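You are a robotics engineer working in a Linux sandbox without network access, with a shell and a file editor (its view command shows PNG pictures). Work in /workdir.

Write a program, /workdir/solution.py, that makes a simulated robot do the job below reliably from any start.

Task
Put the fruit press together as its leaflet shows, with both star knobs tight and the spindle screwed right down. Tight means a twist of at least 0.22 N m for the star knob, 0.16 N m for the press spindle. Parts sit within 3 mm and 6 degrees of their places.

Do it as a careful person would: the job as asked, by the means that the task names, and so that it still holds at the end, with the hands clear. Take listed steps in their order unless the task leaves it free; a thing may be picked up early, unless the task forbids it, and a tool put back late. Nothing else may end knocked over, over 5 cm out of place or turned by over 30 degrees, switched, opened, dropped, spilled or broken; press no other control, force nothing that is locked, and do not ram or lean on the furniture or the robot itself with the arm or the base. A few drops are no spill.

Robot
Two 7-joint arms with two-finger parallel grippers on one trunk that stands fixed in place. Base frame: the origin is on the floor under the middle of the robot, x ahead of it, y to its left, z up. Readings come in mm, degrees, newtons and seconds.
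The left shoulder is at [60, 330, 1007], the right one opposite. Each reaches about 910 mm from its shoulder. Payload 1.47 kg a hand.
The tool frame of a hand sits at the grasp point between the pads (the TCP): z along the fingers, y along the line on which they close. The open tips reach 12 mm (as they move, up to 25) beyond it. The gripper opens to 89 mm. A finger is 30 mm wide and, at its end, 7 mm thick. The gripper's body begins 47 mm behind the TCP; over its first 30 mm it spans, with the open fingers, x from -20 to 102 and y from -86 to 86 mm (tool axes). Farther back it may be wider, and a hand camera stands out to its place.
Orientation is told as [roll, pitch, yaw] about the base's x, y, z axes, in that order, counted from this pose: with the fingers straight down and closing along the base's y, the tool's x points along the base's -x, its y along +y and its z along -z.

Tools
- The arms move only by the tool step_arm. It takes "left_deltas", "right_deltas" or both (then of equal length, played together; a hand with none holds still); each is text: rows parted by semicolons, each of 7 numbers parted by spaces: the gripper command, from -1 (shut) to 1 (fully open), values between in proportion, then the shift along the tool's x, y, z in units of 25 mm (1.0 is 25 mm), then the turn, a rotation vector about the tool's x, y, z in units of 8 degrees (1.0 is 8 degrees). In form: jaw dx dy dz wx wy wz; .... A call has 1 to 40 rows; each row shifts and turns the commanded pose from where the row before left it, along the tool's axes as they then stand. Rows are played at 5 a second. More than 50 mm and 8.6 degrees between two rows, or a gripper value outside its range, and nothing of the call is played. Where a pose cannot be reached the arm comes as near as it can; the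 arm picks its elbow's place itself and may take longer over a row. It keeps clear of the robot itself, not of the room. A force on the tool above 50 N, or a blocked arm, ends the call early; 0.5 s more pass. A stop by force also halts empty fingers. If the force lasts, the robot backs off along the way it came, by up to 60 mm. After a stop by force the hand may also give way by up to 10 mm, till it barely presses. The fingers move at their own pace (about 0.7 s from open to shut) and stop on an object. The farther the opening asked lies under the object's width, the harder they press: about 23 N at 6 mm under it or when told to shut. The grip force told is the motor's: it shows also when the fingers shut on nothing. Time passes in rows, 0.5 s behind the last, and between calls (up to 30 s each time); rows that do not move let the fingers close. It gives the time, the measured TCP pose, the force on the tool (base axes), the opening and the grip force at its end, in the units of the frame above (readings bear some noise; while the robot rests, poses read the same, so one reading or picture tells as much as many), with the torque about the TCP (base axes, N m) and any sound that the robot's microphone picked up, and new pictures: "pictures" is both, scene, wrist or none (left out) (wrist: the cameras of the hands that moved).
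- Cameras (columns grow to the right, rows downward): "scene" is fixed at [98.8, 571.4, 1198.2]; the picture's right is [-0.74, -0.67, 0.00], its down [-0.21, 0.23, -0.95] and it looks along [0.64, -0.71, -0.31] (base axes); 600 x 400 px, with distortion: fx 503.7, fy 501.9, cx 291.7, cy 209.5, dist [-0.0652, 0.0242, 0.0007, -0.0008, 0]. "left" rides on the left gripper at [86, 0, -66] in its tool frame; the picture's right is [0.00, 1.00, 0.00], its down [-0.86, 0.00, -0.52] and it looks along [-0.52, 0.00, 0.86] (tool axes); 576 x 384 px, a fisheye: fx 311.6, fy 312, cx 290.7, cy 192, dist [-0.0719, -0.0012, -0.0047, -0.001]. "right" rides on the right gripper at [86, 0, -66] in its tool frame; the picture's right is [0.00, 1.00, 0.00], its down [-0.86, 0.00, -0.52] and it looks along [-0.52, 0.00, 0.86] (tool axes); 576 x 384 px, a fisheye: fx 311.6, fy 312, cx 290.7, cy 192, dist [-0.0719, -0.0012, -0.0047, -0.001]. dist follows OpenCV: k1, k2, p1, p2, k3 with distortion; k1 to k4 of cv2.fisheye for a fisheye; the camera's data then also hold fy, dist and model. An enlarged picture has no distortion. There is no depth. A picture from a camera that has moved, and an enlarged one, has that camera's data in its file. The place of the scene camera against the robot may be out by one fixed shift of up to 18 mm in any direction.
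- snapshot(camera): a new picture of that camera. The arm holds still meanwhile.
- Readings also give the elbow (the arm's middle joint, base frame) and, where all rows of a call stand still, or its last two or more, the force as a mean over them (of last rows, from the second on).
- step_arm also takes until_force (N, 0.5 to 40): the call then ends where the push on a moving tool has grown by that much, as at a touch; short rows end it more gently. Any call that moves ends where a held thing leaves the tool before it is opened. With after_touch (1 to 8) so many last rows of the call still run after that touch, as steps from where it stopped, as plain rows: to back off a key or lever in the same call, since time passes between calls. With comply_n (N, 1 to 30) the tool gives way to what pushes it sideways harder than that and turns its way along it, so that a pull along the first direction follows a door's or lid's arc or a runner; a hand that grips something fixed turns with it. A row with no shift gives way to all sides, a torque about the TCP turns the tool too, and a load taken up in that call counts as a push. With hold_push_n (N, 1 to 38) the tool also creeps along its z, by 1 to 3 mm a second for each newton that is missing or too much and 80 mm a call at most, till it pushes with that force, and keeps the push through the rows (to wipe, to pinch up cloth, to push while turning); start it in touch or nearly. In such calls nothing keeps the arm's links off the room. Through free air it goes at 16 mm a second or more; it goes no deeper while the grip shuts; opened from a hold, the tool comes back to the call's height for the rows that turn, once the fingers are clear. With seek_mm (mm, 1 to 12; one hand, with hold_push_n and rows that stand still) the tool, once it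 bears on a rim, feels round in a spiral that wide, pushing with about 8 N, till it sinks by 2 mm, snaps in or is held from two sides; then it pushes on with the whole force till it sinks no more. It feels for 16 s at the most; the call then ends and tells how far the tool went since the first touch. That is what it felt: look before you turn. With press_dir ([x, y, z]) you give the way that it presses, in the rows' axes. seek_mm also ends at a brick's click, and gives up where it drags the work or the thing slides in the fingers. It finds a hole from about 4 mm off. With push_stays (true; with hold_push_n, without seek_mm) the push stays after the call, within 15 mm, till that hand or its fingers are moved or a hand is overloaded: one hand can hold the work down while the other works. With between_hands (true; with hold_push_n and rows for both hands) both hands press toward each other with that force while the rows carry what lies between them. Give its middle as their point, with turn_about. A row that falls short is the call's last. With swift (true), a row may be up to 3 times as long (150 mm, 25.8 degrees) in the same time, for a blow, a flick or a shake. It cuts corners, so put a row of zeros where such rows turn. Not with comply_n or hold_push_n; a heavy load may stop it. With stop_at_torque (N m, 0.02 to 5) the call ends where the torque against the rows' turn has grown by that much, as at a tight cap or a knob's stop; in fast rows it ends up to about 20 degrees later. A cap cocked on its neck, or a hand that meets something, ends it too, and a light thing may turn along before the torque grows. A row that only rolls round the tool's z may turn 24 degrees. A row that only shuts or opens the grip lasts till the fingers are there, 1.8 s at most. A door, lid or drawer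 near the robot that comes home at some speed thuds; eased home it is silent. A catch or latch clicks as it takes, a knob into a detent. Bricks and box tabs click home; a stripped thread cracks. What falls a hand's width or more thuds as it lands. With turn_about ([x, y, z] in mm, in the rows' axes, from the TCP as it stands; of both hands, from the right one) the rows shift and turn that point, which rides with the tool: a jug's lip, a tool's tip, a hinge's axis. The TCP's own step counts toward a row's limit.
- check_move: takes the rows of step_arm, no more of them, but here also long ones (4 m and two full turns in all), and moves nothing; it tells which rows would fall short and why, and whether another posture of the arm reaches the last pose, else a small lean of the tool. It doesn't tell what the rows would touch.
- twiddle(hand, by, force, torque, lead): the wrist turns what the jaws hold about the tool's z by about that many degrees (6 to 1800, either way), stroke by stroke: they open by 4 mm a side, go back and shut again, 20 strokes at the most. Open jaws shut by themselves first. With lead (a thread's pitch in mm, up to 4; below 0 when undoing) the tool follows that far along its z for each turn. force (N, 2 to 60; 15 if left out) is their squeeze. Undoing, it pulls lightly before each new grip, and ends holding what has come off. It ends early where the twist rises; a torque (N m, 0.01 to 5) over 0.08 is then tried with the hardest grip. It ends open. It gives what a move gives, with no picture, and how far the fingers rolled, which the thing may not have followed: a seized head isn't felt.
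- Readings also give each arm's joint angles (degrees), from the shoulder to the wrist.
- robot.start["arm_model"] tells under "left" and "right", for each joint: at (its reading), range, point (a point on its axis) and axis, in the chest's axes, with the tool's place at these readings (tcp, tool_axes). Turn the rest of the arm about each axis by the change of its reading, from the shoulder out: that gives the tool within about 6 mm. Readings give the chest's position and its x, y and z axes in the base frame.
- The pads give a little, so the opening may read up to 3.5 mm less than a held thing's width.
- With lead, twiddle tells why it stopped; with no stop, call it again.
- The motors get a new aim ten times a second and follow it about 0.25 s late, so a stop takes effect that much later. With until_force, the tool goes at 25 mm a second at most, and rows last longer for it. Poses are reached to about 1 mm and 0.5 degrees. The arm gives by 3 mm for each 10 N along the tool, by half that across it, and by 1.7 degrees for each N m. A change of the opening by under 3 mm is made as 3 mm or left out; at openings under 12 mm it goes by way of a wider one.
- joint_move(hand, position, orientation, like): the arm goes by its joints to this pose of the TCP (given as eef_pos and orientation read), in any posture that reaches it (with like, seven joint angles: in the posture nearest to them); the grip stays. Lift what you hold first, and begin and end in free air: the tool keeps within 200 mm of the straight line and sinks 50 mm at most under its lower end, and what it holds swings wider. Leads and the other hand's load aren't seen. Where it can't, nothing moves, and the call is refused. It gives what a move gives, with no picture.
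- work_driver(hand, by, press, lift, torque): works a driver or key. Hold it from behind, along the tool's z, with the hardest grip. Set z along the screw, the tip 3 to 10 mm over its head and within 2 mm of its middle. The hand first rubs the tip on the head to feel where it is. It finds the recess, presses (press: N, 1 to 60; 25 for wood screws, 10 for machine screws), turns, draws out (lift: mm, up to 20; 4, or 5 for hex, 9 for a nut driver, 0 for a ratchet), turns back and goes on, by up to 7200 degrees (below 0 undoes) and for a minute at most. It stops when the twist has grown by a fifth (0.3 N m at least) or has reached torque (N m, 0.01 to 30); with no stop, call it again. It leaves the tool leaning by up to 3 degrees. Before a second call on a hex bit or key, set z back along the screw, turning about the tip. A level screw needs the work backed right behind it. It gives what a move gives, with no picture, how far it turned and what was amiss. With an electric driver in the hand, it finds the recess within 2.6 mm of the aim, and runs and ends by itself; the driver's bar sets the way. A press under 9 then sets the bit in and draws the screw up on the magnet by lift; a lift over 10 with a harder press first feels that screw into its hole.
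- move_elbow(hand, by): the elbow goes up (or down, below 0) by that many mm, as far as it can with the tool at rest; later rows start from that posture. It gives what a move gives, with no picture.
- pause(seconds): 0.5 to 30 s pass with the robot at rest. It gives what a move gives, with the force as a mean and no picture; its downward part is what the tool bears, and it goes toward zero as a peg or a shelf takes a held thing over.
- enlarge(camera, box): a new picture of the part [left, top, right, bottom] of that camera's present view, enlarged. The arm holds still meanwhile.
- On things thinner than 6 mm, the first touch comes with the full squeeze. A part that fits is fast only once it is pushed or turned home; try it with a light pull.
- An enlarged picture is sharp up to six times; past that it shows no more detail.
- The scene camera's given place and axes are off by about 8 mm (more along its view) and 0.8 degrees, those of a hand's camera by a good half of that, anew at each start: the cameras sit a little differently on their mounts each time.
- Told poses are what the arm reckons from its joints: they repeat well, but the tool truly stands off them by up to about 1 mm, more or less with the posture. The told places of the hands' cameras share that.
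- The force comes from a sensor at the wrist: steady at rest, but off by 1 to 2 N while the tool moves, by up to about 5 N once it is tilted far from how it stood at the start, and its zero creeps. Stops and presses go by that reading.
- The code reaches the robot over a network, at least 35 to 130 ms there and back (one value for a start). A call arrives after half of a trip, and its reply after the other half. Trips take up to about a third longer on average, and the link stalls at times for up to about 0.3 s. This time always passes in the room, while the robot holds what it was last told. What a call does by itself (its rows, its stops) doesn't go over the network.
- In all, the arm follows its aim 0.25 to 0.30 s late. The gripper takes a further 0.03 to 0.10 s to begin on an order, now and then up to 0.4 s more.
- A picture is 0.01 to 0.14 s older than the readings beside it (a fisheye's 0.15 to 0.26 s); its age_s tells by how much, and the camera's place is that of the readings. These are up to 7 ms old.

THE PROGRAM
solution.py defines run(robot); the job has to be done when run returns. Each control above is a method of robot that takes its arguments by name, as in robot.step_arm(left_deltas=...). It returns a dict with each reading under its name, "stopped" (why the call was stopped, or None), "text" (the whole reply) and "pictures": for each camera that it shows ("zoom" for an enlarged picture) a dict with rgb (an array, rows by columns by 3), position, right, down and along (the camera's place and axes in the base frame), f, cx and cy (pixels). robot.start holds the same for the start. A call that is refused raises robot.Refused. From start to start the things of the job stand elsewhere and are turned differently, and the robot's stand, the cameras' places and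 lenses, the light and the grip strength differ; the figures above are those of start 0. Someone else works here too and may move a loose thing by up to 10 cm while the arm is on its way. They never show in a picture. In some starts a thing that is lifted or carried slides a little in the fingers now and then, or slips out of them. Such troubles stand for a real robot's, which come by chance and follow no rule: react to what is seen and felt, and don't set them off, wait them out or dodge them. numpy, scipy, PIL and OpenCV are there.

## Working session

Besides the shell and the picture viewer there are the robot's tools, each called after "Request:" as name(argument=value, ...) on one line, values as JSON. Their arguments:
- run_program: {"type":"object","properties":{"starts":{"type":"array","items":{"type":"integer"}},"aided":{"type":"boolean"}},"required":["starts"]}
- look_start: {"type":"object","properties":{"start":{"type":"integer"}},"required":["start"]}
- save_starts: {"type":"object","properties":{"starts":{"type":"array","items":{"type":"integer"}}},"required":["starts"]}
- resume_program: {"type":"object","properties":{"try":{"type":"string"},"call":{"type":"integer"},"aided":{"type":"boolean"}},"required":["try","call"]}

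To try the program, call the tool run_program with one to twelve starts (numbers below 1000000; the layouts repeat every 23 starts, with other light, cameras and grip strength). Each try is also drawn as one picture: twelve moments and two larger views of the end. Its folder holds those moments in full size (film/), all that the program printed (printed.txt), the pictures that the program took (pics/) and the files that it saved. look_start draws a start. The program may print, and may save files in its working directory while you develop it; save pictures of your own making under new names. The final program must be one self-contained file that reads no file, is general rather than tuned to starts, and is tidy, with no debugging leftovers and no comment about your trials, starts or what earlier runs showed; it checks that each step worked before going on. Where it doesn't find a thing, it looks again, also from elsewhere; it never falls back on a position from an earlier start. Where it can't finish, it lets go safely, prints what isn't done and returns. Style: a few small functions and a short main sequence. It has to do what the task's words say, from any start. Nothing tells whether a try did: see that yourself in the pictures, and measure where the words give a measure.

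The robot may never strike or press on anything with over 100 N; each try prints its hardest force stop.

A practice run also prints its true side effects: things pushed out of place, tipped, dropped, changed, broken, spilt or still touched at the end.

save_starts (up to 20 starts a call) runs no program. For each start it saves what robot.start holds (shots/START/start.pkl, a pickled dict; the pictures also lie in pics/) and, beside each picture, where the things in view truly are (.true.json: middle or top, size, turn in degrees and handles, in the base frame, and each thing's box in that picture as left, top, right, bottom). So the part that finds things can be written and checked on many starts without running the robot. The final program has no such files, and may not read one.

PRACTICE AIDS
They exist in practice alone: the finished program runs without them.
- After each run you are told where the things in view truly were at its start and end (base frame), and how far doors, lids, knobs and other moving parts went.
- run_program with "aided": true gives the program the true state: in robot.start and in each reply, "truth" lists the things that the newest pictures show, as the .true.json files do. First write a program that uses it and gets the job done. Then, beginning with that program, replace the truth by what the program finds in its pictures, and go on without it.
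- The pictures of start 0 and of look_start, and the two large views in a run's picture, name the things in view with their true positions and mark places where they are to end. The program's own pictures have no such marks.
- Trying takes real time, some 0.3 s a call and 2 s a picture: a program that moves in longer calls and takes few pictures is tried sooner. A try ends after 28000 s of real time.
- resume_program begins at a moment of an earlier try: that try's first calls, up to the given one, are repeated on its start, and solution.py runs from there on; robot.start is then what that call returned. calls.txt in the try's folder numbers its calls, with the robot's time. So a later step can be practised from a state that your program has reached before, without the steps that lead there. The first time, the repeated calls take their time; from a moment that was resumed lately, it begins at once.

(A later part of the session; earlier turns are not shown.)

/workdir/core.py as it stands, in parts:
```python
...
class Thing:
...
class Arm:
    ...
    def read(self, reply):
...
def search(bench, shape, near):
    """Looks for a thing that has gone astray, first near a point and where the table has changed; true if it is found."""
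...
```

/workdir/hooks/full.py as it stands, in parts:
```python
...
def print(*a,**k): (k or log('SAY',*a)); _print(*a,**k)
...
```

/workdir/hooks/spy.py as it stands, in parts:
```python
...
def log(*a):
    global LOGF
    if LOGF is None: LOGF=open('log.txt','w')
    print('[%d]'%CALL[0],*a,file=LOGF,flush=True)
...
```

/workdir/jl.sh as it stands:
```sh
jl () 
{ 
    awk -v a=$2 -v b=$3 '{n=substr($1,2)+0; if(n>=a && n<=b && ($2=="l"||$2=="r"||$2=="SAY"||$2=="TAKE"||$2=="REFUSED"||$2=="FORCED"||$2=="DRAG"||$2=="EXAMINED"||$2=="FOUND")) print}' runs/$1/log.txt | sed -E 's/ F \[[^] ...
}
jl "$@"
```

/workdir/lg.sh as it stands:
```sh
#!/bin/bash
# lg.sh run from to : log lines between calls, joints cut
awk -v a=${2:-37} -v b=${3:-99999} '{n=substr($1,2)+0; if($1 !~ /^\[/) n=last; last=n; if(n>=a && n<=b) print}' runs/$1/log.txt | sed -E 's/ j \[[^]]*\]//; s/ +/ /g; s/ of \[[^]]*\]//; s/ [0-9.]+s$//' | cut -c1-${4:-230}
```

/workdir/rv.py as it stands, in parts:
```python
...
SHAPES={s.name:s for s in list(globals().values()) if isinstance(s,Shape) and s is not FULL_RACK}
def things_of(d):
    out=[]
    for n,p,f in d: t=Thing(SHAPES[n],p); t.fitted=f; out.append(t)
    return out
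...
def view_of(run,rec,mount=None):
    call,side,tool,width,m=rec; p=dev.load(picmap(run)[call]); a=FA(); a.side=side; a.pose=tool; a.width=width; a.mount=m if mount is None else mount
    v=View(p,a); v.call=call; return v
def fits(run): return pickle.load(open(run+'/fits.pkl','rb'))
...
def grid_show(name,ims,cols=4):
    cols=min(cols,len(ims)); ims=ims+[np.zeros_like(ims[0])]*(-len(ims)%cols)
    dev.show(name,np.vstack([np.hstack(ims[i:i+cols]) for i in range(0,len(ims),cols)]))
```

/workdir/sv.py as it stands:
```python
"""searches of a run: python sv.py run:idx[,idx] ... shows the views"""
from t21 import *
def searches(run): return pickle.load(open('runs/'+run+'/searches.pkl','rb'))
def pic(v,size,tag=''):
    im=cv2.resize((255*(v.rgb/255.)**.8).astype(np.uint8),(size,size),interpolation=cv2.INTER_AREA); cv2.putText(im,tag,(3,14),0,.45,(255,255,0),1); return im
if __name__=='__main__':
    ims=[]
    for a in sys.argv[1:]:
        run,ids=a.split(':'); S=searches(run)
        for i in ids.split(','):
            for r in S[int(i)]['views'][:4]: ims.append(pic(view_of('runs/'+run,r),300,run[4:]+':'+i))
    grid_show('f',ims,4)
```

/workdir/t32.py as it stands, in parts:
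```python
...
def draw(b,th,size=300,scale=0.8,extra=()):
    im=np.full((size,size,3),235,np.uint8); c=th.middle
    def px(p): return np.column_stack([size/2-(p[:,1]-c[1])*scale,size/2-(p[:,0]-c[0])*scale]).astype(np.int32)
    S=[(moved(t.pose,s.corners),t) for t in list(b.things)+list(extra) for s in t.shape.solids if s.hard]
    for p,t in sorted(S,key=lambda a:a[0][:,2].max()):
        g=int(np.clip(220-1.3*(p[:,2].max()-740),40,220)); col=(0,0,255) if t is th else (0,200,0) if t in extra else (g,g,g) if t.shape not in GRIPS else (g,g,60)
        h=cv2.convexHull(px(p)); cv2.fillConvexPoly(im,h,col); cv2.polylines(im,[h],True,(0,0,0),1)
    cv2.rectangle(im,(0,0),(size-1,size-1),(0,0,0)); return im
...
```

Request:
run_program(starts=[1,2,3,4,5,7,12,15,17], aided=true)

```text
start 1: the program ran to its end; ended at 256 s after 123 calls; force stops 0; side effects: none; picture: runs/020_start1/film.png
truly, at the start (base frame, mm): basket stave middle [634.0, 300.0, 796.0], turned -90.0 degrees; basket stave middle [634.0, 262.0, 796.0], turned -90.0 degrees; basket stave middle [634.0, 224.0, 796.0], turned -90.0 degrees; basket stave middle [634.0, 186.0, 796.0], turned -90.0 degrees; basket stave middle [634.0, 148.0, 796.0], turned -90.0 degrees; basket stave middle [634.0, 110.0, 796.0], turned -90.0 degrees; basket stave middle [706.0, 300.0, 796.0], turned -90.0 degrees; basket stave middle [706.0, 262.0, 796.0], turned -90.0 degrees; basket stave middle [706.0, 224.0, 796.0], turned -90.0 degrees; basket stave middle [706.0, 186.0, 796.0], turned -90.0 degrees; basket stave middle [706.0, 148.0, 796.0], turned -90.0 degrees; basket stave middle [706.0, 110.0, 796.0], turned -90.0 degrees; basket hoop middle [804.0, -349.0, 749.0], turned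 16.0 degrees; pressing plate middle [908.0, 213.0, 782.0], turned -119.0 degrees; press crossbeam middle [562.0, -51.0, 754.0], turned -95.0 degrees; spacer sleeve middle [598.0, 395.0, 770.0], turned 135.0 degrees
truly, at the end (base frame, mm): basket stave middle [634.0, 300.0, 796.0], turned -90.0 degrees; basket stave middle [634.0, 262.0, 796.0], turned -90.0 degrees; basket stave middle [634.0, 224.0, 796.0], turned -90.0 degrees; basket stave middle [634.0, 186.0, 796.0], turned -90.0 degrees; basket stave middle [634.0, 148.0, 796.0], turned -90.0 degrees; basket stave middle [634.0, 110.0, 796.0], turned -90.0 degrees; basket stave middle [706.0, 300.0, 796.0], turned -90.0 degrees; basket stave middle [706.0, 262.0, 796.0], turned -90.0 degrees; basket stave middle [706.0, 224.0, 796.0], turned -90.0 degrees; basket stave middle [706.0, 186.0, 796.0], turned -90.0 degrees; basket stave middle [706.0, 148.0, 796.0], turned -90.0 degrees; basket stave middle [706.0, 110.0, 796.0], turned -90.0 degrees; basket hoop middle [804.0, -349.0, 749.0], turned 16.0 degrees; pressing plate middle [726.0, -99.0, 828.0], turned -66.0 degrees; press crossbeam middle [562.0, -51.0, 754.0], turned -95.0 degrees; spacer sleeve middle [598.0, 395.0, 770.0], turned 135.0 degrees

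start 2: the program ran to its end; ended at 121 s after 58 calls; force stops 0; side effects: none; picture: runs/020_start2/film.png
truly, at the start (base frame, mm): basket stave middle [634.0, 300.0, 796.0], turned -90.0 degrees; basket stave middle [634.0, 262.0, 796.0], turned -90.0 degrees; basket stave middle [634.0, 224.0, 796.0], turned -90.0 degrees; basket stave middle [634.0, 186.0, 796.0], turned -90.0 degrees; basket stave middle [634.0, 148.0, 796.0], turned -90.0 degrees; basket stave middle [634.0, 110.0, 796.0], turned -90.0 degrees; basket stave middle [706.0, 300.0, 796.0], turned -90.0 degrees; basket stave middle [706.0, 262.0, 796.0], turned -90.0 degrees; basket stave middle [706.0, 224.0, 796.0], turned -90.0 degrees; basket stave middle [706.0, 186.0, 796.0], turned -90.0 degrees; basket stave middle [706.0, 148.0, 796.0], turned -90.0 degrees; basket stave middle [706.0, 110.0, 796.0], turned -90.0 degrees; basket hoop middle [786.0, -358.0, 749.0], turned 160.0 degrees; pressing plate middle [884.0, 251.0, 782.0], turned -135.0 degrees; press crossbeam middle [545.0, -54.0, 754.0], turned -98.0 degrees; spacer sleeve middle [523.0, 122.0, 770.0], turned 20.0 degrees
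truly, at the end (base frame, mm): basket stave middle [634.0, 300.0, 796.0], turned -90.0 degrees; basket stave middle [634.0, 262.0, 796.0], turned -90.0 degrees; basket stave middle [634.0, 224.0, 796.0], turned -90.0 degrees; basket stave middle [634.0, 186.0, 796.0], turned -90.0 degrees; basket stave middle [634.0, 148.0, 796.0], turned -90.0 degrees; basket stave middle [634.0, 110.0, 796.0], turned -90.0 degrees; basket stave middle [706.0, 300.0, 796.0], turned -90.0 degrees; basket stave middle [706.0, 262.0, 796.0], turned -90.0 degrees; basket stave middle [706.0, 224.0, 796.0], turned -90.0 degrees; basket stave middle [706.0, 186.0, 796.0], turned -90.0 degrees; basket stave middle [706.0, 148.0, 796.0], turned -90.0 degrees; basket stave middle [706.0, 110.0, 796.0], turned -90.0 degrees; basket hoop middle [786.0, -358.0, 749.0], turned 160.0 degrees; pressing plate middle [580.0, 449.0, 783.0], turned 163.0 degrees; press crossbeam middle [545.0, -54.0, 754.0], turned -98.0 degrees; spacer sleeve middle [523.0, 122.0, 770.0], turned 20.0 degrees
FAIL AttributeError("'NoneType' object has no attribute 'grip'")

start 3: the program ran to its end; ended at 261 s after 120 calls; force stops 0; side effects: none; picture: runs/020_start3/film.png
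truly, at the start (base frame, mm): basket stave middle [634.0, 250.0, 796.0], turned -90.0 degrees; basket stave middle [634.0, 212.0, 796.0], turned -90.0 degrees; basket stave middle [634.0, 174.0, 796.0], turned -90.0 degrees; basket stave middle [634.0, 136.0, 796.0], turned -90.0 degrees; basket stave middle [634.0, 98.0, 796.0], turned -90.0 degrees; basket stave middle [634.0, 60.0, 796.0], turned -90.0 degrees; basket stave middle [706.0, 250.0, 796.0], turned -90.0 degrees; basket stave middle [706.0, 212.0, 796.0], turned -90.0 degrees; basket stave middle [706.0, 174.0, 796.0], turned -90.0 degrees; basket stave middle [706.0, 136.0, 796.0], turned -90.0 degrees; basket stave middle [706.0, 98.0, 796.0], turned -90.0 degrees; basket stave middle [706.0, 60.0, 796.0], turned -90.0 degrees; basket hoop middle [807.0, -453.0, 749.0], turned -77.0 degrees; pressing plate middle [823.0, 153.0, 782.0], turned 9.0 degrees; press crossbeam middle [549.0, -123.0, 754.0], turned -69.0 degrees; spacer sleeve middle [528.0, 58.0, 770.0], turned 164.0 degrees
truly, at the end (base frame, mm): basket stave middle [634.0, 250.0, 796.0], turned -90.0 degrees; basket stave middle [634.0, 212.0, 796.0], turned -90.0 degrees; basket stave middle [634.0, 174.0, 796.0], turned -90.0 degrees; basket stave middle [634.0, 136.0, 796.0], turned -90.0 degrees; basket stave middle [634.0, 98.0, 796.0], turned -90.0 degrees; basket stave middle [634.0, 60.0, 796.0], turned -90.0 degrees; basket stave middle [706.0, 250.0, 796.0], turned -90.0 degrees; basket stave middle [706.0, 212.0, 796.0], turned -90.0 degrees; basket stave middle [706.0, 174.0, 796.0], turned -90.0 degrees; basket stave middle [706.0, 136.0, 796.0], turned -90.0 degrees; basket stave middle [706.0, 98.0, 796.0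], turned -90.0 degrees; basket stave middle [706.0, 60.0, 796.0], turned -90.0 degrees; basket hoop middle [807.0, -453.0, 749.0], turned -77.0 degrees; pressing plate middle [726.0, -150.0, 828.0], turned 132.0 degrees; press crossbeam middle [549.0, -123.0, 754.0], turned -69.0 degrees; spacer sleeve middle [528.0, 58.0, 770.0], turned 164.0 degrees

start 4: the program ran to its end; ended at 195 s after 90 calls; force stops 0; side effects: none; picture: runs/020_start4/film.png
truly, at the start (base frame, mm): basket stave middle [634.0, 350.0, 796.0], turned -90.0 degrees; basket stave middle [634.0, 312.0, 796.0], turned -90.0 degrees; basket stave middle [634.0, 274.0, 796.0], turned -90.0 degrees; basket stave middle [634.0, 236.0, 796.0], turned -90.0 degrees; basket stave middle [634.0, 198.0, 796.0], turned -90.0 degrees; basket stave middle [634.0, 160.0, 796.0], turned -90.0 degrees; basket stave middle [706.0, 350.0, 796.0], turned -90.0 degrees; basket stave middle [706.0, 312.0, 796.0], turned -90.0 degrees; basket stave middle [706.0, 274.0, 796.0], turned -90.0 degrees; basket stave middle [706.0, 236.0, 796.0], turned -90.0 degrees; basket stave middle [706.0, 198.0, 796.0], turned -90.0 degrees; basket stave middle [706.0, 160.0, 796.0], turned -90.0 degrees; basket hoop middle [759.0, -332.0, 749.0], turned 90.0 degrees; pressing plate middle [942.0, 233.0, 782.0], turned 14.0 degrees; press crossbeam middle [569.0, 16.0, 754.0], turned -94.0 degrees; spacer sleeve middle [839.0, 155.0, 770.0], turned 68.0 degrees
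truly, at the end (base frame, mm): basket stave middle [634.0, 350.0, 796.0], turned -90.0 degrees; basket stave middle [634.0, 312.0, 796.0], turned -90.0 degrees; basket stave middle [634.0, 274.0, 796.0], turned -90.0 degrees; basket stave middle [634.0, 236.0, 796.0], turned -90.0 degrees; basket stave middle [634.0, 198.0, 796.0], turned -90.0 degrees; basket stave middle [634.0, 160.0, 796.0], turned -90.0 degrees; basket stave middle [706.0, 350.0, 796.0], turned -90.0 degrees; basket stave middle [706.0, 312.0, 796.0], turned -90.0 degrees; basket stave middle [706.0, 274.0, 796.0], turned -90.0 degrees; basket stave middle [706.0, 236.0, 796.0], turned -90.0 degrees; basket stave middle [706.0, 198.0, 796.0], turned -90.0 degrees; basket stave middle [706.0, 160.0, 796.0], turned -90.0 degrees; basket hoop middle [759.0, -332.0, 749.0], turned 90.0 degrees; pressing plate middle [942.0, 233.0, 782.0], turned 14.0 degrees; press crossbeam middle [725.0, -50.0, 914.0], turned -90.0 degrees; spacer sleeve middle [725.0, -169.0, 870.0], turned 83.0 degrees

start 5: the program ran to its end; ended at 304 s after 133 calls; force stops 0; side effects: none; picture: runs/020_start5/film.png
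truly, at the start (base frame, mm): basket stave middle [634.0, 200.0, 796.0], turned -90.0 degrees; basket stave middle [634.0, 162.0, 796.0], turned -90.0 degrees; basket stave middle [634.0, 124.0, 796.0], turned -90.0 degrees; basket stave middle [634.0, 86.0, 796.0], turned -90.0 degrees; basket stave middle [634.0, 48.0, 796.0], turned -90.0 degrees; basket stave middle [634.0, 10.0, 796.0], turned -90.0 degrees; basket stave middle [706.0, 200.0, 796.0], turned -90.0 degrees; basket stave middle [706.0, 162.0, 796.0], turned -90.0 degrees; basket stave middle [706.0, 124.0, 796.0], turned -90.0 degrees; basket stave middle [706.0, 86.0, 796.0], turned -90.0 degrees; basket stave middle [706.0, 48.0, 796.0], turned -90.0 degrees; basket stave middle [706.0, 10.0, 796.0], turned -90.0 degrees; basket hoop middle [814.0, -456.0, 749.0], turned 159.0 degrees; pressing plate middle [559.0, 158.0, 782.0], turned 1.0 degrees; press crossbeam middle [562.0, -266.0, 754.0], turned -90.0 degrees; spacer sleeve middle [769.0, -1.0, 770.0], turned 56.0 degrees
truly, at the end (base frame, mm): basket stave middle [634.0, 200.0, 796.0], turned -90.0 degrees; basket stave middle [634.0, 162.0, 796.0], turned -90.0 degrees; basket stave middle [634.0, 124.0, 796.0], turned -90.0 degrees; basket stave middle [634.0, 86.0, 796.0], turned -90.0 degrees; basket stave middle [634.0, 48.0, 796.0], turned -90.0 degrees; basket stave middle [634.0, 10.0, 796.0], turned -90.0 degrees; basket stave middle [706.0, 200.0, 796.0], turned -90.0 degrees; basket stave middle [706.0, 162.0, 796.0], turned -90.0 degrees; basket stave middle [706.0, 124.0, 796.0], turned -90.0 degrees; basket stave middle [706.0, 86.0, 796.0], turned -90.0 degrees; basket stave middle [706.0, 48.0, 796.0], turned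 -90.0 degrees; basket stave middle [706.0, 10.0, 796.0], turned -90.0 degrees; basket hoop middle [814.0, -456.0, 749.0], turned 159.0 degrees; pressing plate middle [559.0, 158.0, 782.0], turned 1.0 degrees; press crossbeam middle [725.0, -200.0, 914.0], turned -90.0 degrees; spacer sleeve middle [725.0, -317.0, 870.0], turned 53.0 degrees

start 7: the program ran to its end; ended at 461 s after 211 calls; force stops 0; side effects: none; picture: runs/020_start7/film.png
truly, at the start (base frame, mm): basket stave middle [634.0, 250.0, 796.0], turned -90.0 degrees; basket stave middle [634.0, 212.0, 796.0], turned -90.0 degrees; basket stave middle [634.0, 174.0, 796.0], turned -90.0 degrees; basket stave middle [634.0, 136.0, 796.0], turned -90.0 degrees; basket stave middle [634.0, 98.0, 796.0], turned -90.0 degrees; basket stave middle [634.0, 60.0, 796.0], turned -90.0 degrees; basket stave middle [706.0, 250.0, 796.0], turned -90.0 degrees; basket stave middle [706.0, 212.0, 796.0], turned -90.0 degrees; basket stave middle [706.0, 174.0, 796.0], turned -90.0 degrees; basket stave middle [706.0, 136.0, 796.0], turned -90.0 degrees; basket stave middle [706.0, 98.0, 796.0], turned -90.0 degrees; basket stave middle [706.0, 60.0, 796.0], turned -90.0 degrees; basket hoop middle [798.0, -435.0, 749.0], turned 159.0 degrees; pressing plate middle [907.0, 159.0, 782.0], turned -75.0 degrees; press crossbeam middle [540.0, -145.0, 754.0], turned 99.0 degrees; spacer sleeve middle [552.0, 87.0, 770.0], turned -52.0 degrees
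truly, at the end (base frame, mm): basket stave middle [634.0, 250.0, 796.0], turned -90.0 degrees; basket stave middle [634.0, 212.0, 796.0], turned -90.0 degrees; basket stave middle [634.0, 174.0, 796.0], turned -90.0 degrees; basket stave middle [634.0, 136.0, 796.0], turned -90.0 degrees; basket stave middle [634.0, 98.0, 796.0], turned -90.0 degrees; basket stave middle [634.0, 60.0, 796.0], turned -90.0 degrees; basket stave middle [706.0, 250.0, 796.0], turned -90.0 degrees; basket stave middle [706.0, 212.0, 796.0], turned -90.0 degrees; basket stave middle [706.0, 174.0, 796.0], turned -90.0 degrees; basket stave middle [706.0, 136.0, 796.0], turned -90.0 degrees; basket stave middle [706.0, 98.0, 796.0], turned -90.0 degrees; basket stave middle [706.0, 60.0, 796.0], turned -90.0 degrees; basket hoop middle [798.0, -435.0, 749.0], turned 159.0 degrees; pressing plate middle [907.0, 159.0, 782.0], turned -75.0 degrees; press crossbeam middle [725.0, -150.0, 914.0], turned -90.0 degrees; spacer sleeve middle [725.0, -268.0, 870.0], turned -74.0 degrees
Trying again, as the crossbeam slipped out of the fingers
Trying again, as the spindle was missed

start 12: the program ran to its end; ended at 617 s after 266 calls; force stops 0; side effects: none; picture: runs/020_start12/film.png
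truly, at the start (base frame, mm): basket stave middle [634.0, 300.0, 796.0], turned -90.0 degrees; basket stave middle [634.0, 262.0, 796.0], turned -90.0 degrees; basket stave middle [634.0, 224.0, 796.0], turned -90.0 degrees; basket stave middle [634.0, 186.0, 796.0], turned -90.0 degrees; basket stave middle [634.0, 148.0, 796.0], turned -90.0 degrees; basket stave middle [634.0, 110.0, 796.0], turned -90.0 degrees; basket stave middle [706.0, 300.0, 796.0], turned -90.0 degrees; basket stave middle [706.0, 262.0, 796.0], turned -90.0 degrees; basket stave middle [706.0, 224.0, 796.0], turned -90.0 degrees; basket stave middle [706.0, 186.0, 796.0], turned -90.0 degrees; basket stave middle [706.0, 148.0, 796.0], turned -90.0 degrees; basket stave middle [706.0, 110.0, 796.0], turned -90.0 degrees; basket hoop middle [799.0, -380.0, 749.0], turned -42.0 degrees; pressing plate middle [847.0, 254.0, 782.0], turned 100.0 degrees; press crossbeam middle [535.0, -19.0, 754.0], turned -96.0 degrees; spacer sleeve middle [577.0, 315.0, 770.0], turned 165.0 degrees
truly, at the end (base frame, mm): basket stave middle [634.0, 300.0, 796.0], turned -90.0 degrees; basket stave middle [634.0, 262.0, 796.0], turned -90.0 degrees; basket stave middle [634.0, 224.0, 796.0], turned -90.0 degrees; basket stave middle [634.0, 186.0, 796.0], turned -90.0 degrees; basket stave middle [634.0, 148.0, 796.0], turned -90.0 degrees; basket stave middle [634.0, 110.0, 796.0], turned -90.0 degrees; basket stave middle [706.0, 300.0, 796.0], turned -90.0 degrees; basket stave middle [706.0, 262.0, 796.0], turned -90.0 degrees; basket stave middle [706.0, 224.0, 796.0], turned -90.0 degrees; basket stave middle [706.0, 186.0, 796.0], turned -90.0 degrees; basket stave middle [706.0, 148.0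, 796.0], turned -90.0 degrees; basket stave middle [706.0, 110.0, 796.0], turned -90.0 degrees; basket hoop middle [799.0, -380.0, 749.0], turned -42.0 degrees; pressing plate middle [847.0, 254.0, 782.0], turned 100.0 degrees; press crossbeam middle [725.0, -100.0, 908.0], turned 90.0 degrees; spacer sleeve middle [726.0, 18.0, 870.0], turned 163.0 degrees
Trying again, as the right arm fell short
Trying again, as the crossbeam slipped out of the fingers
Trying again, as the crossbeam is not where it was
Trying again, as the spindle was missed

start 15: the program ran to its end; ended at 334 s after 166 calls; force stops 0; side effects: none; picture: runs/020_start15/film.png
truly, at the start (base frame, mm): basket stave middle [634.0, 400.0, 796.0], turned -90.0 degrees; basket stave middle [634.0, 362.0, 796.0], turned -90.0 degrees; basket stave middle [634.0, 324.0, 796.0], turned -90.0 degrees; basket stave middle [634.0, 286.0, 796.0], turned -90.0 degrees; basket stave middle [634.0, 248.0, 796.0], turned -90.0 degrees; basket stave middle [634.0, 210.0, 796.0], turned -90.0 degrees; basket stave middle [706.0, 400.0, 796.0], turned -90.0 degrees; basket stave middle [706.0, 362.0, 796.0], turned -90.0 degrees; basket stave middle [706.0, 324.0, 796.0], turned -90.0 degrees; basket stave middle [706.0, 286.0, 796.0], turned -90.0 degrees; basket stave middle [706.0, 248.0, 796.0], turned -90.0 degrees; basket stave middle [706.0, 210.0, 796.0], turned -90.0 degrees; basket hoop middle [799.0, -316.0, 749.0], turned -13.0 degrees; pressing plate middle [806.0, 422.0, 782.0], turned -70.0 degrees; press crossbeam middle [550.0, 0.0, 754.0], turned -90.0 degrees; spacer sleeve middle [507.0, -107.0, 770.0], turned -92.0 degrees
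truly, at the end (base frame, mm): basket stave middle [634.0, 400.0, 796.0], turned -90.0 degrees; basket stave middle [634.0, 362.0, 796.0], turned -90.0 degrees; basket stave middle [634.0, 324.0, 796.0], turned -90.0 degrees; basket stave middle [634.0, 286.0, 796.0], turned -90.0 degrees; basket stave middle [634.0, 248.0, 796.0], turned -90.0 degrees; basket stave middle [634.0, 210.0, 796.0], turned -90.0 degrees; basket stave middle [706.0, 400.0, 796.0], turned -90.0 degrees; basket stave middle [706.0, 362.0, 796.0], turned -90.0 degrees; basket stave middle [706.0, 324.0, 796.0], turned -90.0 degrees; basket stave middle [706.0, 286.0, 796.0], turned -90.0 degrees; basket stave middle [706.0, 248.0, 796.0], turned -90.0 degrees; basket stave middle [706.0, 210.0, 796.0], turned -90.0 degrees; basket hoop middle [799.0, -316.0, 749.0], turned -13.0 degrees; pressing plate middle [806.0, 422.0, 782.0], turned -70.0 degrees; press crossbeam middle [725.0, 0.0, 914.0], turned -90.0 degrees; spacer sleeve middle [725.0, 118.0, 870.0], turned -45.0 degrees
Trying again, as the spindle slipped out of the fingers

start 17: the program ran to its end; ended at 341 s after 168 calls; force stops 0; side effects: none; picture: runs/020_start17/film.png
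truly, at the start (base frame, mm): basket stave middle [634.0, 300.0, 796.0], turned -90.0 degrees; basket stave middle [634.0, 262.0, 796.0], turned -90.0 degrees; basket stave middle [634.0, 224.0, 796.0], turned -90.0 degrees; basket stave middle [634.0, 186.0, 796.0], turned -90.0 degrees; basket stave middle [634.0, 148.0, 796.0], turned -90.0 degrees; basket stave middle [634.0, 110.0, 796.0], turned -90.0 degrees; basket stave middle [706.0, 300.0, 796.0], turned -90.0 degrees; basket stave middle [706.0, 262.0, 796.0], turned -90.0 degrees; basket stave middle [706.0, 224.0, 796.0], turned -90.0 degrees; basket stave middle [706.0, 186.0, 796.0], turned -90.0 degrees; basket stave middle [706.0, 148.0, 796.0], turned -90.0 degrees; basket stave middle [706.0, 110.0, 796.0], turned -90.0 degrees; basket hoop middle [759.0, -360.0, 749.0], turned -89.0 degrees; pressing plate middle [832.0, 193.0, 782.0], turned -119.0 degrees; press crossbeam middle [562.0, -37.0, 754.0], turned -91.0 degrees; spacer sleeve middle [491.0, -13.0, 770.0], turned -81.0 degrees
truly, at the end (base frame, mm): basket stave middle [634.0, 300.0, 796.0], turned -90.0 degrees; basket stave middle [634.0, 262.0, 796.0], turned -90.0 degrees; basket stave middle [634.0, 224.0, 796.0], turned -90.0 degrees; basket stave middle [634.0, 186.0, 796.0], turned -90.0 degrees; basket stave middle [634.0, 148.0, 796.0], turned -90.0 degrees; basket stave middle [634.0, 110.0, 796.0], turned -90.0 degrees; basket stave middle [706.0, 300.0, 796.0], turned -90.0 degrees; basket stave middle [706.0, 262.0, 796.0], turned -90.0 degrees; basket stave middle [706.0, 224.0, 796.0], turned -90.0 degrees; basket stave middle [706.0, 186.0, 796.0], turned -90.0 degrees; basket stave middle [706.0, 148.0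, 796.0], turned -90.0 degrees; basket stave middle [706.0, 110.0, 796.0], turned -90.0 degrees; basket hoop middle [759.0, -360.0, 749.0], turned -89.0 degrees; pressing plate middle [832.0, 193.0, 782.0], turned -119.0 degrees; press crossbeam middle [725.0, -100.0, 914.0], turned -90.0 degrees; spacer sleeve middle [725.0, -219.0, 870.0], turned -134.0 degrees
Trying again, as the spindle slipped out of the fingers
```

```bash
cd /workdir; for s in 1 2 3 4 5 7 12 15 17; do echo "== $s"; grep -E "TOSS|TAKE|SAY|EXAMINED|FOUND|DRAG|NO PLAN|FAILED|FORCED|DONE" runs/020_start$s/log.txt | grep -v "sleeve" | sed -E 's/Trying again, as //; s/([0-9])\.[0-9]([] ,)])/\1\2/g; s/ +/ /g; s/ out of the fingers//; s/gap0 //' | cut -c1-150; done
```

```text
== 1
[42] TOSS pressing plate [667 504 792]
[42] TAKE pressing plate l g6 w32 take (896 215 822) lean40 h-10 c10 | put (669 476 821) lean40 h-30 c0 STATION up1
[58] TAKE pressing plate l g18 w32 take (673 482 806) lean90 h-60 c2 | put (690 442 771) lean29 h110 CAMLOW c1 STATION up0
[72] TOSSED
[101] EXAMINED 0.88 [682 466 771] up [0.00 0.87 -0.48]
[101] FOUND truth ([682, 467, 772], 119, -164)
[101] TAKE pressing plate l g18 w32 take (692 439 771) lean29 h110 CAMLOW c13 | put (712 -105 853) lean90 h15 c1 
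[117] DONE pressing plate
== 2
[42] TOSS pressing plate [528 391 791]
[42] TAKE pressing plate l g6 w32 take (873 248 821) lean40 h17 c9 | put (571 459 821) lean40 h-45 c1 STATION up1
[58] NO PLAN for pressing plate [580 450 779]
 save(bench); log('TAKE',desc(leg)); return _take(bench,leg)
== 3
[38] TOSS pressing plate [636 438 792]
[38] TAKE pressing plate l g4 w32 take (814 151 823) lean30 h14 c7 | put (635 421 822) lean30 h60 c0 STATION up1
[54] TAKE pressing plate l g18 w32 take (636 443 807) lean90 h-75 c2 | put (679 388 772) lean29 h130 CAMLOW c3 STATION up0
[68] TOSSED
[102] EXAMINED 0.93 [666 410 772] up [0.00 0.87 -0.48]
[102] FOUND truth ([666, 411, 772], 119, 18)
[102] TAKE pressing plate l g18 w32 take (681 385 772) lean29 h122 CAMLOW c13 | put (712 -154 853) lean90 h15 c3 
[118] DONE pressing plate
== 4
[71] TOSS crossbeam None
[71] TAKE crossbeam r g30 w36 take (568 4 771) lean30 h86 c6 | put (725 -61 931) lean30 h90 c2 
[88] DONE crossbeam
== 5
[71] TOSS crossbeam [620 390 766]
[71] TAKE crossbeam l g30 w36 take (562 -255 771) lean30 h-90 c15 | put (549 306 888) lean60 h-120 CAMLOW c0 STATION up0
[78] TOSS FAILED the crossbeam slipped
[115] EXAMINED 0.89 [558 -190 753] up [0.00 0.07 1.00]
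[115] FOUND truth ([559, -191, 754], 0, -78)
[115] TAKE crossbeam r g30 w36 take (560 -201 771) lean30 h95 c7 | put (725 -211 931) lean30 h90 c1 
[131] DONE crossbeam
== 7
[68] TAKE crossbeam r g30 w36 take (542 -155 771) lean30 h99 c7 | put (726 -161 932) lean30 h90 c2 
[74] FORCED DROP row 4
[77] SAY the crossbeam slipped
[118] EXAMINED 1.02 [541 -155 754] up [0.00 0.00 -1.00]
[118] FOUND truth ([541, -156, 754], 180, 90)
[118] TAKE crossbeam l g97 w36 take (542 -193 778) lean20 h-90 c5 | put (536 -46 842) lean70 h-80 CAMLOW c1 STATION up0
[134] TAKE crossbeam r g33 w36 take (543 -88 892) lean50 h100 CAMLOW c5 | put (726 -163 932) lean40 h90 c1 
[152] DONE crossbeam
[152] TAKE spindle r g6 w28 take (594 -561 775) lean35 h28 CAMLOW c11 | put (725 -173 953) lean55 h90 c2 
[159] SAY the spindle was missed
[190] EXAMINED 0.91 [574 -516 753] up [0.00 1.00 0.00]
[190] FOUND truth
[190] TAKE spindle r g6 w28 take (558 -527 776) lean35 h34 CAMLOW c10 | put (725 -173 953) lean55 h90 c2 
[205] DONE spindle
== 12
[57] SAY the right arm fell short
[72] TAKE crossbeam r g30 w36 take (534 -29 772) lean30 h84 c6 | put (725 -110 932) lean30 h90 c2 
[78] FORCED DROP row 12
[81] SAY the crossbeam slipped
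[116] EXAMINED 0.72 [549 -38 753] up [0.00 0.00 -1.00]
[116] FOUND truth ([548, -42, 758], 171, -146)
[116] TAKE crossbeam l g67 w36 take (451 -112 778) lean40 h37 CAMLOW c6 | put (536 -306 1001) lean50 h-80 c0 STATION up0
[136] SAY the crossbeam is not where it was
[177] EXAMINED 0.94 [539 -179 757] up [0.00 1.00 0.00]
[177] FOUND truth ([545, -180, 758], 90, 80)
[177] TAKE crossbeam r g110 w22 take (548 -148 777) lean40 h81 c6 | put (550 -346 847) lean50 h130 CAMLOW c0 STATION up0
[191] TAKE crossbeam r g33 w36 take (554 -318 891) lean50 h-140 CAMLOW c7 | put (725 -112 932) lean40 h90 c1 
[207] DONE crossbeam
[207] TAKE spindle r g6 w28 take (557 -485 775) lean35 h51 CAMLOW c10 | put (725 -122 952) lean55 h90 c2 
[214] SAY the spindle was missed
[245] EXAMINED 0.89 [595 -549 754] up [-0.19 0.98 -0.02]
[245] FOUND truth
[245] TAKE spindle r g6 w28 take (585 -567 775) lean38 h62 CAMLOW c13 | put (725 -122 952) lean55 h90 c2 
[260] DONE spindle
== 15
[74] TAKE crossbeam l g33 w36 take (550 12 771) lean40 h-90 c6 | put (725 12 931) lean40 h-90 c2 
[89] DONE crossbeam
[89] TAKE spindle r g23 w9 take (670 -326 772) lean10 h164 CAMLOW c7 | put (540 79 772) lean10 h-90 CAMLOW c0 STATION up0
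[97] FORCED DROP row 10
[100] SAY the spindle slipped
[129] EXAMINED 0.78 [686 -165 762] up [-0.29 0.93 -0.23]
[129] FOUND truth
[129] TAKE spindle r g21 w9 take (702 -162 786) lean29 h72 c7 | put (540 90 772) lean10 h90 c1 STATION up0
[143] TAKE spindle l g6 w28 take (540 50 774) lean35 h90 CAMLOW c5 | put (725 22 951) lean55 h-90 c2 
[164] DONE spindle
== 17
[69] TAKE crossbeam r g30 w36 take (560 -47 771) lean30 h89 c6 | put (725 -111 930) lean30 h90 c2 
[84] DONE crossbeam
[84] TAKE spindle r g6 w28 take (797 -497 774) lean35 h-54 CAMLOW c11 | put (725 -123 951) lean55 h90 c2 
[90] FORCED DROP row 14
[93] SAY the spindle slipped
[134] EXAMINED 0.81 [641 -307 750] up [-0.09 0.99 0.07]
[134] FOUND truth
[134] TAKE spindle r g12 w28 take (652 -303 771) lean8 h-128 CAMLOW c6 | put (544 2 772) lean10 h-110 CAMLOW c0 STATION up0
[148] TAKE spindle l g6 w28 take (547 9 774) lean35 h-110 CAMLOW c6 | put (724 -79 951) lean55 h-90 c4 
[166] DONE spindle
```

```bash
cd /workdir && ./lg.sh 020_start7 68 78 190 | grep -v -E "planned" | cut -c1-190; ./lg.sh 020_start7 152 159 200| grep -v -E "planned" | cut -c1-200;  ./lg.sh 020_start12 207 214 200| grep -v -E "planned" | cut -c1-200; ./jl.sh 020_start12 52 59 200
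```

```text
[68] fit sleeve pics 68 1 at [726.0 -32.3 840.9] step [0.3 0.4 1.0 0.0 0.1 0.0] score 0.95 share 0.88
[68] truth-fit [-1.1 -235.6 -0.9] tilt 0 vs 0.1 yaw -72.9
[68] DONE sleeve
[68] PUT_IN crossbeam [725.5 -150.7 899.9] real 437
[68] TAKE crossbeam r g30 w36 take (542 -155 771) lean30 h99 c7.4 | put (726 -161 932) lean30 h90 c2.0 gap0 
[69] r t150 13 [541.5 -154.2 827.3] [-0.5 30.1 -81.2] F [0.2 -0.4 -0.1] T [0.08 0.03 0.00] w 51.4
[70] fit crossbeam pics 70 1 at [540.2 -145.6 739.0] step [-0.3 -0.4 0.0 0.0 0.0 0.0] score 0.98 share 0.87
[70] truth-fit [-0.2 0.6 0.8] tilt 0 vs 0.0 yaw -0.2
[71] r t152 4 [541.7 -155.8 811.4] [0.3 30.0 -80.9] F [0.1 -0.4 -0.1] T [0.09 0.00 -0.02] w 51.4
[72] r t154 6 {'until_force': 6} [541.8 -156.4 771.6] [0.3 30.0 -80.9] F [0.0 0.0 -0.1] T [0.04 0.00 -0.01] w 51.4
[73] r t156 1 [541.7 -156.2 771.6] [-0.2 29.7 -81.0] F [0.4 -0.2 0.1] T [0.08 0.00 0.05] w 36.0
[74] r t157 5 [541.6 -156.2 796.8] [-0.2 29.7 -81.1] F [0.4 -0.2 -1.9] T [0.04 0.05 0.02] w 36.0
[74] FORCED DROP row 4
[75] r t161 10 [626.7 -158.0 854.5] [-0.1 30.2 -85.1] F [0.0 -0.2 0.0] T [0.06 0.01 -0.02] w 42.7
[76] r t162 1 [629.4 -177.7 889.4] [0.1 30.2 -85.1] F [-0.3 -0.6 -0.2] T [0.13 -0.04 -0.03] w 42.7
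[77] r t163 1 [629.8 -178.2 889.4] [0.0 30.2 -85.1] F [0.0 -0.3 -0.2] T [0.08 0.01 -0.02] w 0.0
[77] SAY Trying again, as the crossbeam slipped out of the fingers
[78] r t165 7 [629.3 -178.6 1010.4] [0.1 30.2 -85.2] F [0.0 -0.1 -0.1] T [0.06 0.01 0.00] w 0.0
[78] SEARCH crossbeam
[152] fit crossbeam pics 152 1 at [725.2 -149.4 901.0] step [-0.4 1.4 1.1 -0.2 -0.0 -0.1] score 0.97 share 0.78
[152] truth-fit [-0.2 -0.7 -1.3] tilt 0 vs 0.2 yaw 0.2
[152] DONE crossbeam
[152] PUT_IN spindle [725.5 -150.7 891.9] real 817
[152] TAKE spindle r g6 w28 take (594 -561 775) lean35 h28 CAMLOW c11.1 | put (725 -173 953) lean55 h90 c2.6 gap0 
[153] r t357 33 [583.0 -566.7 845.9] [0.0 -34.9 27.9] F [-0.5 -0.3 -0.2] T [0.10 -0.05 0.01] w 37.4
[154] fit spindle pics 154 1 at [646.3 -532.5 752.8] step [-1.4 -0.3 0.0 -0.0 0.0 0.4] score 0.70 share 1.00
[155] r t358 4 [582.5 -566.6 831.6] [-0.1 -34.9 28.5] F [-0.4 -0.4 0.2] T [0.10 -0.03 0.01] w 37.4
[156] r t361 9 {'until_force': 6} [593.1 -562.0 775.2] [-0.1 -34.9 28.5] F [-0.2 -0.6 -0.1] T [0.13 -0.03 0.02] w 37.4
[157] r t362 1 [593.0 -561.7 774.8] [-0.1 -34.9 28.6] F [-0.2 -0.4 0.0] T [0.11 -0.01 0.01] w 0.0
[158] r t364 1 [593.1 -561.8 774.8] [-0.1 -34.9 28.6] F [-0.4 -0.3 0.0] T [0.10 -0.03 0.00] w 38.1
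[159] r t366 8 [582.5 -567.6 846.2] [-0.1 -34.9 28.5] F [-0.5 -0.6 -0.3] T [0.13 -0.07 0.00] w 38.1
[159] SAY Trying again, as the spindle was missed
[207] fit crossbeam pics 207 1 at [725.1 -99.3 900.4] step [0.3 0.8 1.0 -0.3 -0.1 0.2] score 0.84 share 0.78
[207] truth-fit [-0.1 -0.7 -6.6] tilt 180 vs 0.3 yaw -0.3
[207] DONE crossbeam
[207] PUT_IN spindle [724.8 -100.1 891.4] real 1089
[207] TAKE spindle r g6 w28 take (557 -485 775) lean35 h51 CAMLOW c10.4 | put (725 -122 952) lean55 h90 c2.4 gap0 
[208] r t509 30 [549.1 -494.9 846.1] [0.1 -34.9 51.3] F [-0.6 1.0 0.5] T [-0.13 -0.03 -0.07] w 37.5
[209] fit spindle pics 209 1 at [597.6 -436.0 753.0] step [2.0 2.1 0.0 -0.0 -0.0 -1.2] score 0.51 share 1.00
[210] r t510 4 [551.6 -491.3 830.8] [0.1 -34.9 50.0] F [-0.4 0.6 0.7] T [-0.12 0.01 -0.03] w 37.5
[211] r t514 8 {'until_force': 6} [559.2 -482.1 775.3] [0.2 -34.9 50.1] F [-0.4 0.4 0.5] T [-0.07 0.01 -0.01] w 37.5
[212] r t515 1 [558.4 -482.2 774.5] [0.0 -35.1 50.2] F [-0.5 0.7 0.5] T [-0.10 -0.02 -0.05] w 0.0
[213] r t516 1 [558.4 -482.2 774.5] [0.0 -35.1 50.2] F [-0.6 0.7 0.5] T [-0.11 -0.04 -0.06] w 38.0
[214] r t518 7 [551.2 -491.1 846.5] [0.0 -35.1 50.2] F [-0.4 0.7 0.2] T [-0.09 0.00 -0.04] w 38.0
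[214] SAY Trying again, as the spindle was missed
[52] r t107 2 [718 -225 1007] [-0 30 -135] w 22 j [-43 34 60 92 -15 44 -31]
[53] r t108 1 {'until_force': 6} [718 -225 999] [-0 29 -135] w 22 j [-42 35 59 93 -16 44 -31]
[54] r t116 35 {'until_force': 5} [717 -225 904] [0 30 -134] w 22 j [-39 40 53 100 -19 32 -31] stopped in row 35 (right hand): the force on the tool changed by as much as was asked; the commanded pose
[55] r t133 1 {'hold_push_n': 6, 'seek_mm': 4} [718 -226 901] [-0 30 -132] w 22 j [-39 42 53 99 -18 32 -35] the right tool went since the first touch: [0, -0, -0]
[56] r t135 1 [718 -226 900] [-0 30 -132] w 38 j [-39 41 53 99 -18 32 -35]
[57] r t136 6 [720 -237 952] [-0 29 -133] w 38 j [-41 38 56 95 -15 39 -36]
[57] SAY Trying again, as the right arm fell short
[57] TAKE sleeve r g6 w22 take (569 306 800) lean30 h47 c8 | put (716 10 900) lean30 h45 c0 gap0 
[58] r t142 21 [571 306 854] [0 30 -133] w 38 j [39 65 28 50 -38 41 21]
```

```bash
cd /workdir && export OMP_NUM_THREADS=1 OPENBLAS_NUM_THREADS=1; grep -n "GUESS" runs/020_start12/log.txt | cut -c1-60 | head -12; python - <<'E'
from rv import *
ims=[]
for run,calls in (('runs/020_start7',[155]),('runs/020_start12',[210,132,136,191])):
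  for f in fits(run):
    if len(f['views'])==1 and any(abs(f['views'][0][0]-c)<=1 for c in calls):
        v=view_of(run,f['views'][0]); im=cv2.resize(draw(v,[Thing(SHAPES[f['shape']],f['after'])],things_of(f['others'])),(380,380),interpolation=cv2.INTER_AREA)
        cv2.putText(im,'%s %d %s %.2f'%(run[-3:],v.call,f['shape'],f['score']),(4,16),0,.55,(255,255,0),1); ims.append(im)
grid_show('f',ims[:8],4)
E
```

```text
158:[106] GUESS 0 crossbeam 0.83[649 -50 870] 0.81[549 -36 7
165:[116] GUESS 1 crossbeam 0.84[611 -60 887] 0.84[620 -52 8
256:[161] GUESS 2 crossbeam 0.88[550 -181 769] 0.87[534 -181
269:[177] GUESS 3 crossbeam 0.86[536 -173 761] 0.86[533 -187
380:[233] GUESS 4 spindle 0.78[600 -551 753] 0.78[593 -549 7
389:[245] GUESS 5 spindle 0.85[598 -550 754] 0.85[598 -549 7
```

View /workdir/tmp/f.png

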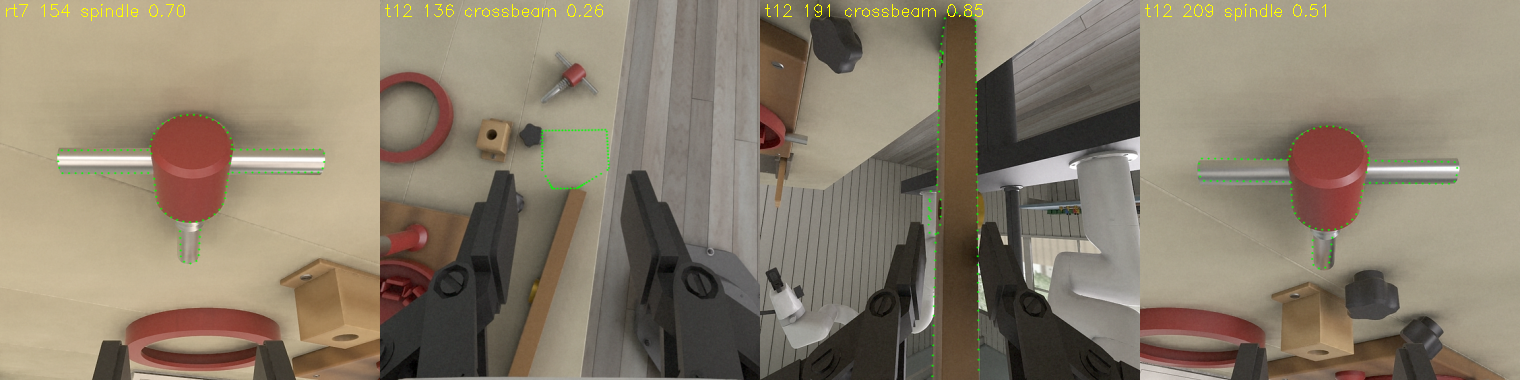

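```bash
cd /workdir && python - <<'E'
import glob,re
for f in sorted(glob.glob('runs/01[4-9]*/log.txt')+glob.glob('runs/02*/log.txt')):
    L=open(f).read().split('\n'); tab=[l for l in L if '] table' in l]
    for i,l in enumerate(L):
        if 'TAKE spindle' in l:
            s=f.split('/')[1].replace('_start','.')[1:]+l.split()[0]+' '+' '.join(l.split()[3:11])+' T'+(tab[0].split()[2][:5] if tab else ''); fits=0
            for m in L[i+1:i+22]:
                if 'TAKE' in m: break
                if 'fit spindle' in m and fits<2: fits+=1; s+=' |'+re.search(r'step \[([^]]*)\]',m).group(1).replace('-0.0','0').replace('0.0','0')+' s'+re.search(r'score (\S+)',m).group(1)
                if 'SAY' in m: s+=' '+m[-22:]; break
            if 'w28' in l: print(s[:200])
E
grep -A8 "GUESS 3 crossbeam" runs/020_start12/log.txt | head -3 | cut -c1-200;  export OMP_NUM_THREADS=1 OPENBLAS_NUM_THREADS=1; python t43.py 0 1 '020_start12.*beam'; python sv.py 020_start12:1,3
```

```text
16.0[307] r g2 w28 take (652 -459 827) lean30 T740.0 |0 0.9 0 0 0 0.6 s0.75 |0.5 0.1 -0.1 -0.1 0.2 0 s0.68
16.1[479] r g2 w28 take (652 -382 826) lean30 T739.1 e right arm fell short
16.2[623] r g6 w28 take (733 -500 775) lean35 T739.2 |0.7 0.4 0 0 0 0.2 s0.69 |-0.5 0.1 -0.3 -0.1 0 0.1 s0.42
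16.4[314] r g2 w28 take (652 -332 826) lean30 T739.4 |0.3 0.4 0 0 0 0.4 s0.69 |0.1 0.1 -0.3 0 0.2 -0.1 s0.65
16.5[330] r g2 w28 take (652 -458 828) lean30 T740.6 |1.2 -1.1 0 0 0 -0.7 s0.79 |0.1 0.2 -0.2 0 0.1 0 s0.61
17.0[546] r g2 w28 take (652 -459 827) lean30 T740.3 |0.3 0.2 0 0 0 -0.3 s0.70 |-0.1 0.1 -0.3 0.2 0 -0.4 s0.69
17.2[565] r g6 w28 take (732 -500 775) lean35 T739.0 |1.1 2.3 0 0 0 -0.9 s0.75 |-0.8 0.1 -0.4 -0.2 0.1 0.2 s0.49
17.3[573] r g6 w28 take (547 -191 776) lean35 T740.2 |-0.1 0.4 0 0 0 -0.4 s0.46 |1.1 -0.1 -1.0 -0.4 0.3 -0.1 s0.42
17.5[621] r g2 w28 take (651 -459 827) lean30 T739.8 |0 0 0 0 0 1.4 s0.81 |0.9 0.1 0 -0.1 0 0.1 s0.71
17.6[508] r g6 w28 take (606 -522 777) lean35 T740.9 |-0.6 -1.8 0 0 0 0.7 s0.79 the spindle was missed
17.6[533] r g6 w28 take (583 -599 776) lean37 T740.9 |-0.5 -1.7 0 0 0 -0.6 s0.73 |0.8 -0.5 0.2 -1.0 -0.9 0.9 s0.67
18.14[501] r g6 w28 take (604 -411 775) lean35 T739.5 |-0.6 0.9 0 0 0 0.5 s0.71 |-0.1 0.1 -0.1 0.1 -0.1 -0.1 s0.75
18.15[563] r g6 w28 take (553 -275 775) lean35 T739.7 |2.0 -2.0 0 0 0 -1.5 s0.55 |1.3 0 -1.5 0.1 0.3 -0.3 s0.51 le is not where it was
18.15[649] l g6 w28 take (547 89 775) lean35 T739.7 |1.0 3.2 0 0 0 2.7 s0.48 |1.2 0.1 -1.1 -0.1 0.2 0.1 s0.46 le is not where it was
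18.15[729] r g6 w28 take (540 -190 775) lean35 T739.7 |-1.2 -4.3 0 0 0 -1.2 s0.53 |0.8 0 -0.7 0.1 0.2 0.3 s0.50 le is not where it was
18.15[813] l g6 w28 take (547 89 775) lean35 T739.7 |1.1 4.2 0 0 0 2.1 s0.46 |1.0 0 -0.8 -0.3 0.3 0 s0.47 le is not where it was
18.15[901] r g6 w28 take (540 -190 775) lean35 T739.7 |-1.5 -3.4 0 0 0 -2.5 s0.44 |0.4 0 0.3 1.0 0.4 -0.6 s0.27
18.2[576] r g6 w28 take (730 -501 776) lean35 T739.4 |4.3 0.9 0 0 0 -1.1 s0.63 |-0.6 0.2 -0.2 0 0 0 s0.53
20.12[207] r g6 w28 take (557 -485 775) lean35 T739.3 |2.0 2.1 0 0 0 -1.2 s0.51 the spindle was missed
20.12[245] r g6 w28 take (585 -567 775) lean38 T739.3 |1.2 0.8 0 0 0 -0.6 s0.50 |0.9 -0.1 -1.5 -0.1 0.3 -0.2 s0.79
20.15[143] l g6 w28 take (540 50 774) lean35 T738.4 |-0.8 1.4 0 0 0 -1.1 s0.33 |0.2 -0.1 -1.7 -0.1 0.4 -0.3 s0.47
20.17[84] r g6 w28 take (797 -497 774) lean35 T737.8 |0.9 -3.5 0 0 0 -1.6 s0.63 ped out of the fingers
20.17[134] r g12 w28 take (652 -303 771) lean8 T737.8 |-1.0 -0.1 0 0 0 0.2 s0.69 |1.2 0.1 -0.7 -0.3 -2.2 -0.2 s0.67
20.17[148] l g6 w28 take (547 9 774) lean35 T737.8 |1.2 -2.0 0 0 0 0.5 s0.40 |-1.0 0.2 -1.9 0.2 0.2 0.5 s0.50
20.7[152] r g6 w28 take (594 -561 775) lean35 T739.8 |-1.4 -0.3 0 0 0 0.4 s0.70 the spindle was missed
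20.7[190] r g6 w28 take (558 -527 776) lean35 T739.8 |0.6 0.7 0 0 0 -0.3 s0.49 |1.8 0.1 -1.3 1.3 0.6 -0.7 s0.47
[177] GUESS 3 crossbeam 0.86[536 -173 761] 0.86[533 -187 763] 0.86[533 -188 760]
[177]   fit crossbeam pics 165 4 at [535.5 -178.3 753.3] step [-4.5 4.4 7.2 0.0 0.0 0.7] of [7 20 9 0 0 5] score 0.47 share 0.99 0.3s
[177]   fit crossbeam pics 165 4 at [535.5 -178.4 753.5] step [-0.0 -0.0 0.2 0.0 0.0 0.0] of [2 7 3 0 0 2] score 0.47 share 0.99 0.2s
sbeam 0s12:1 | u-1 S0.73 L0.66 e13 | u0 S0.51 L0.56 e21 | u1 S0.11 L0.63 e38 TRUE 171 off102 24s
sbeam 0s12:3 | u0 S1.00 L0.70 e1 | u-1 S0.63 L0.57 e7 | u1 S0.58 L0.29 e12 TRUE 90 off5 27s
```

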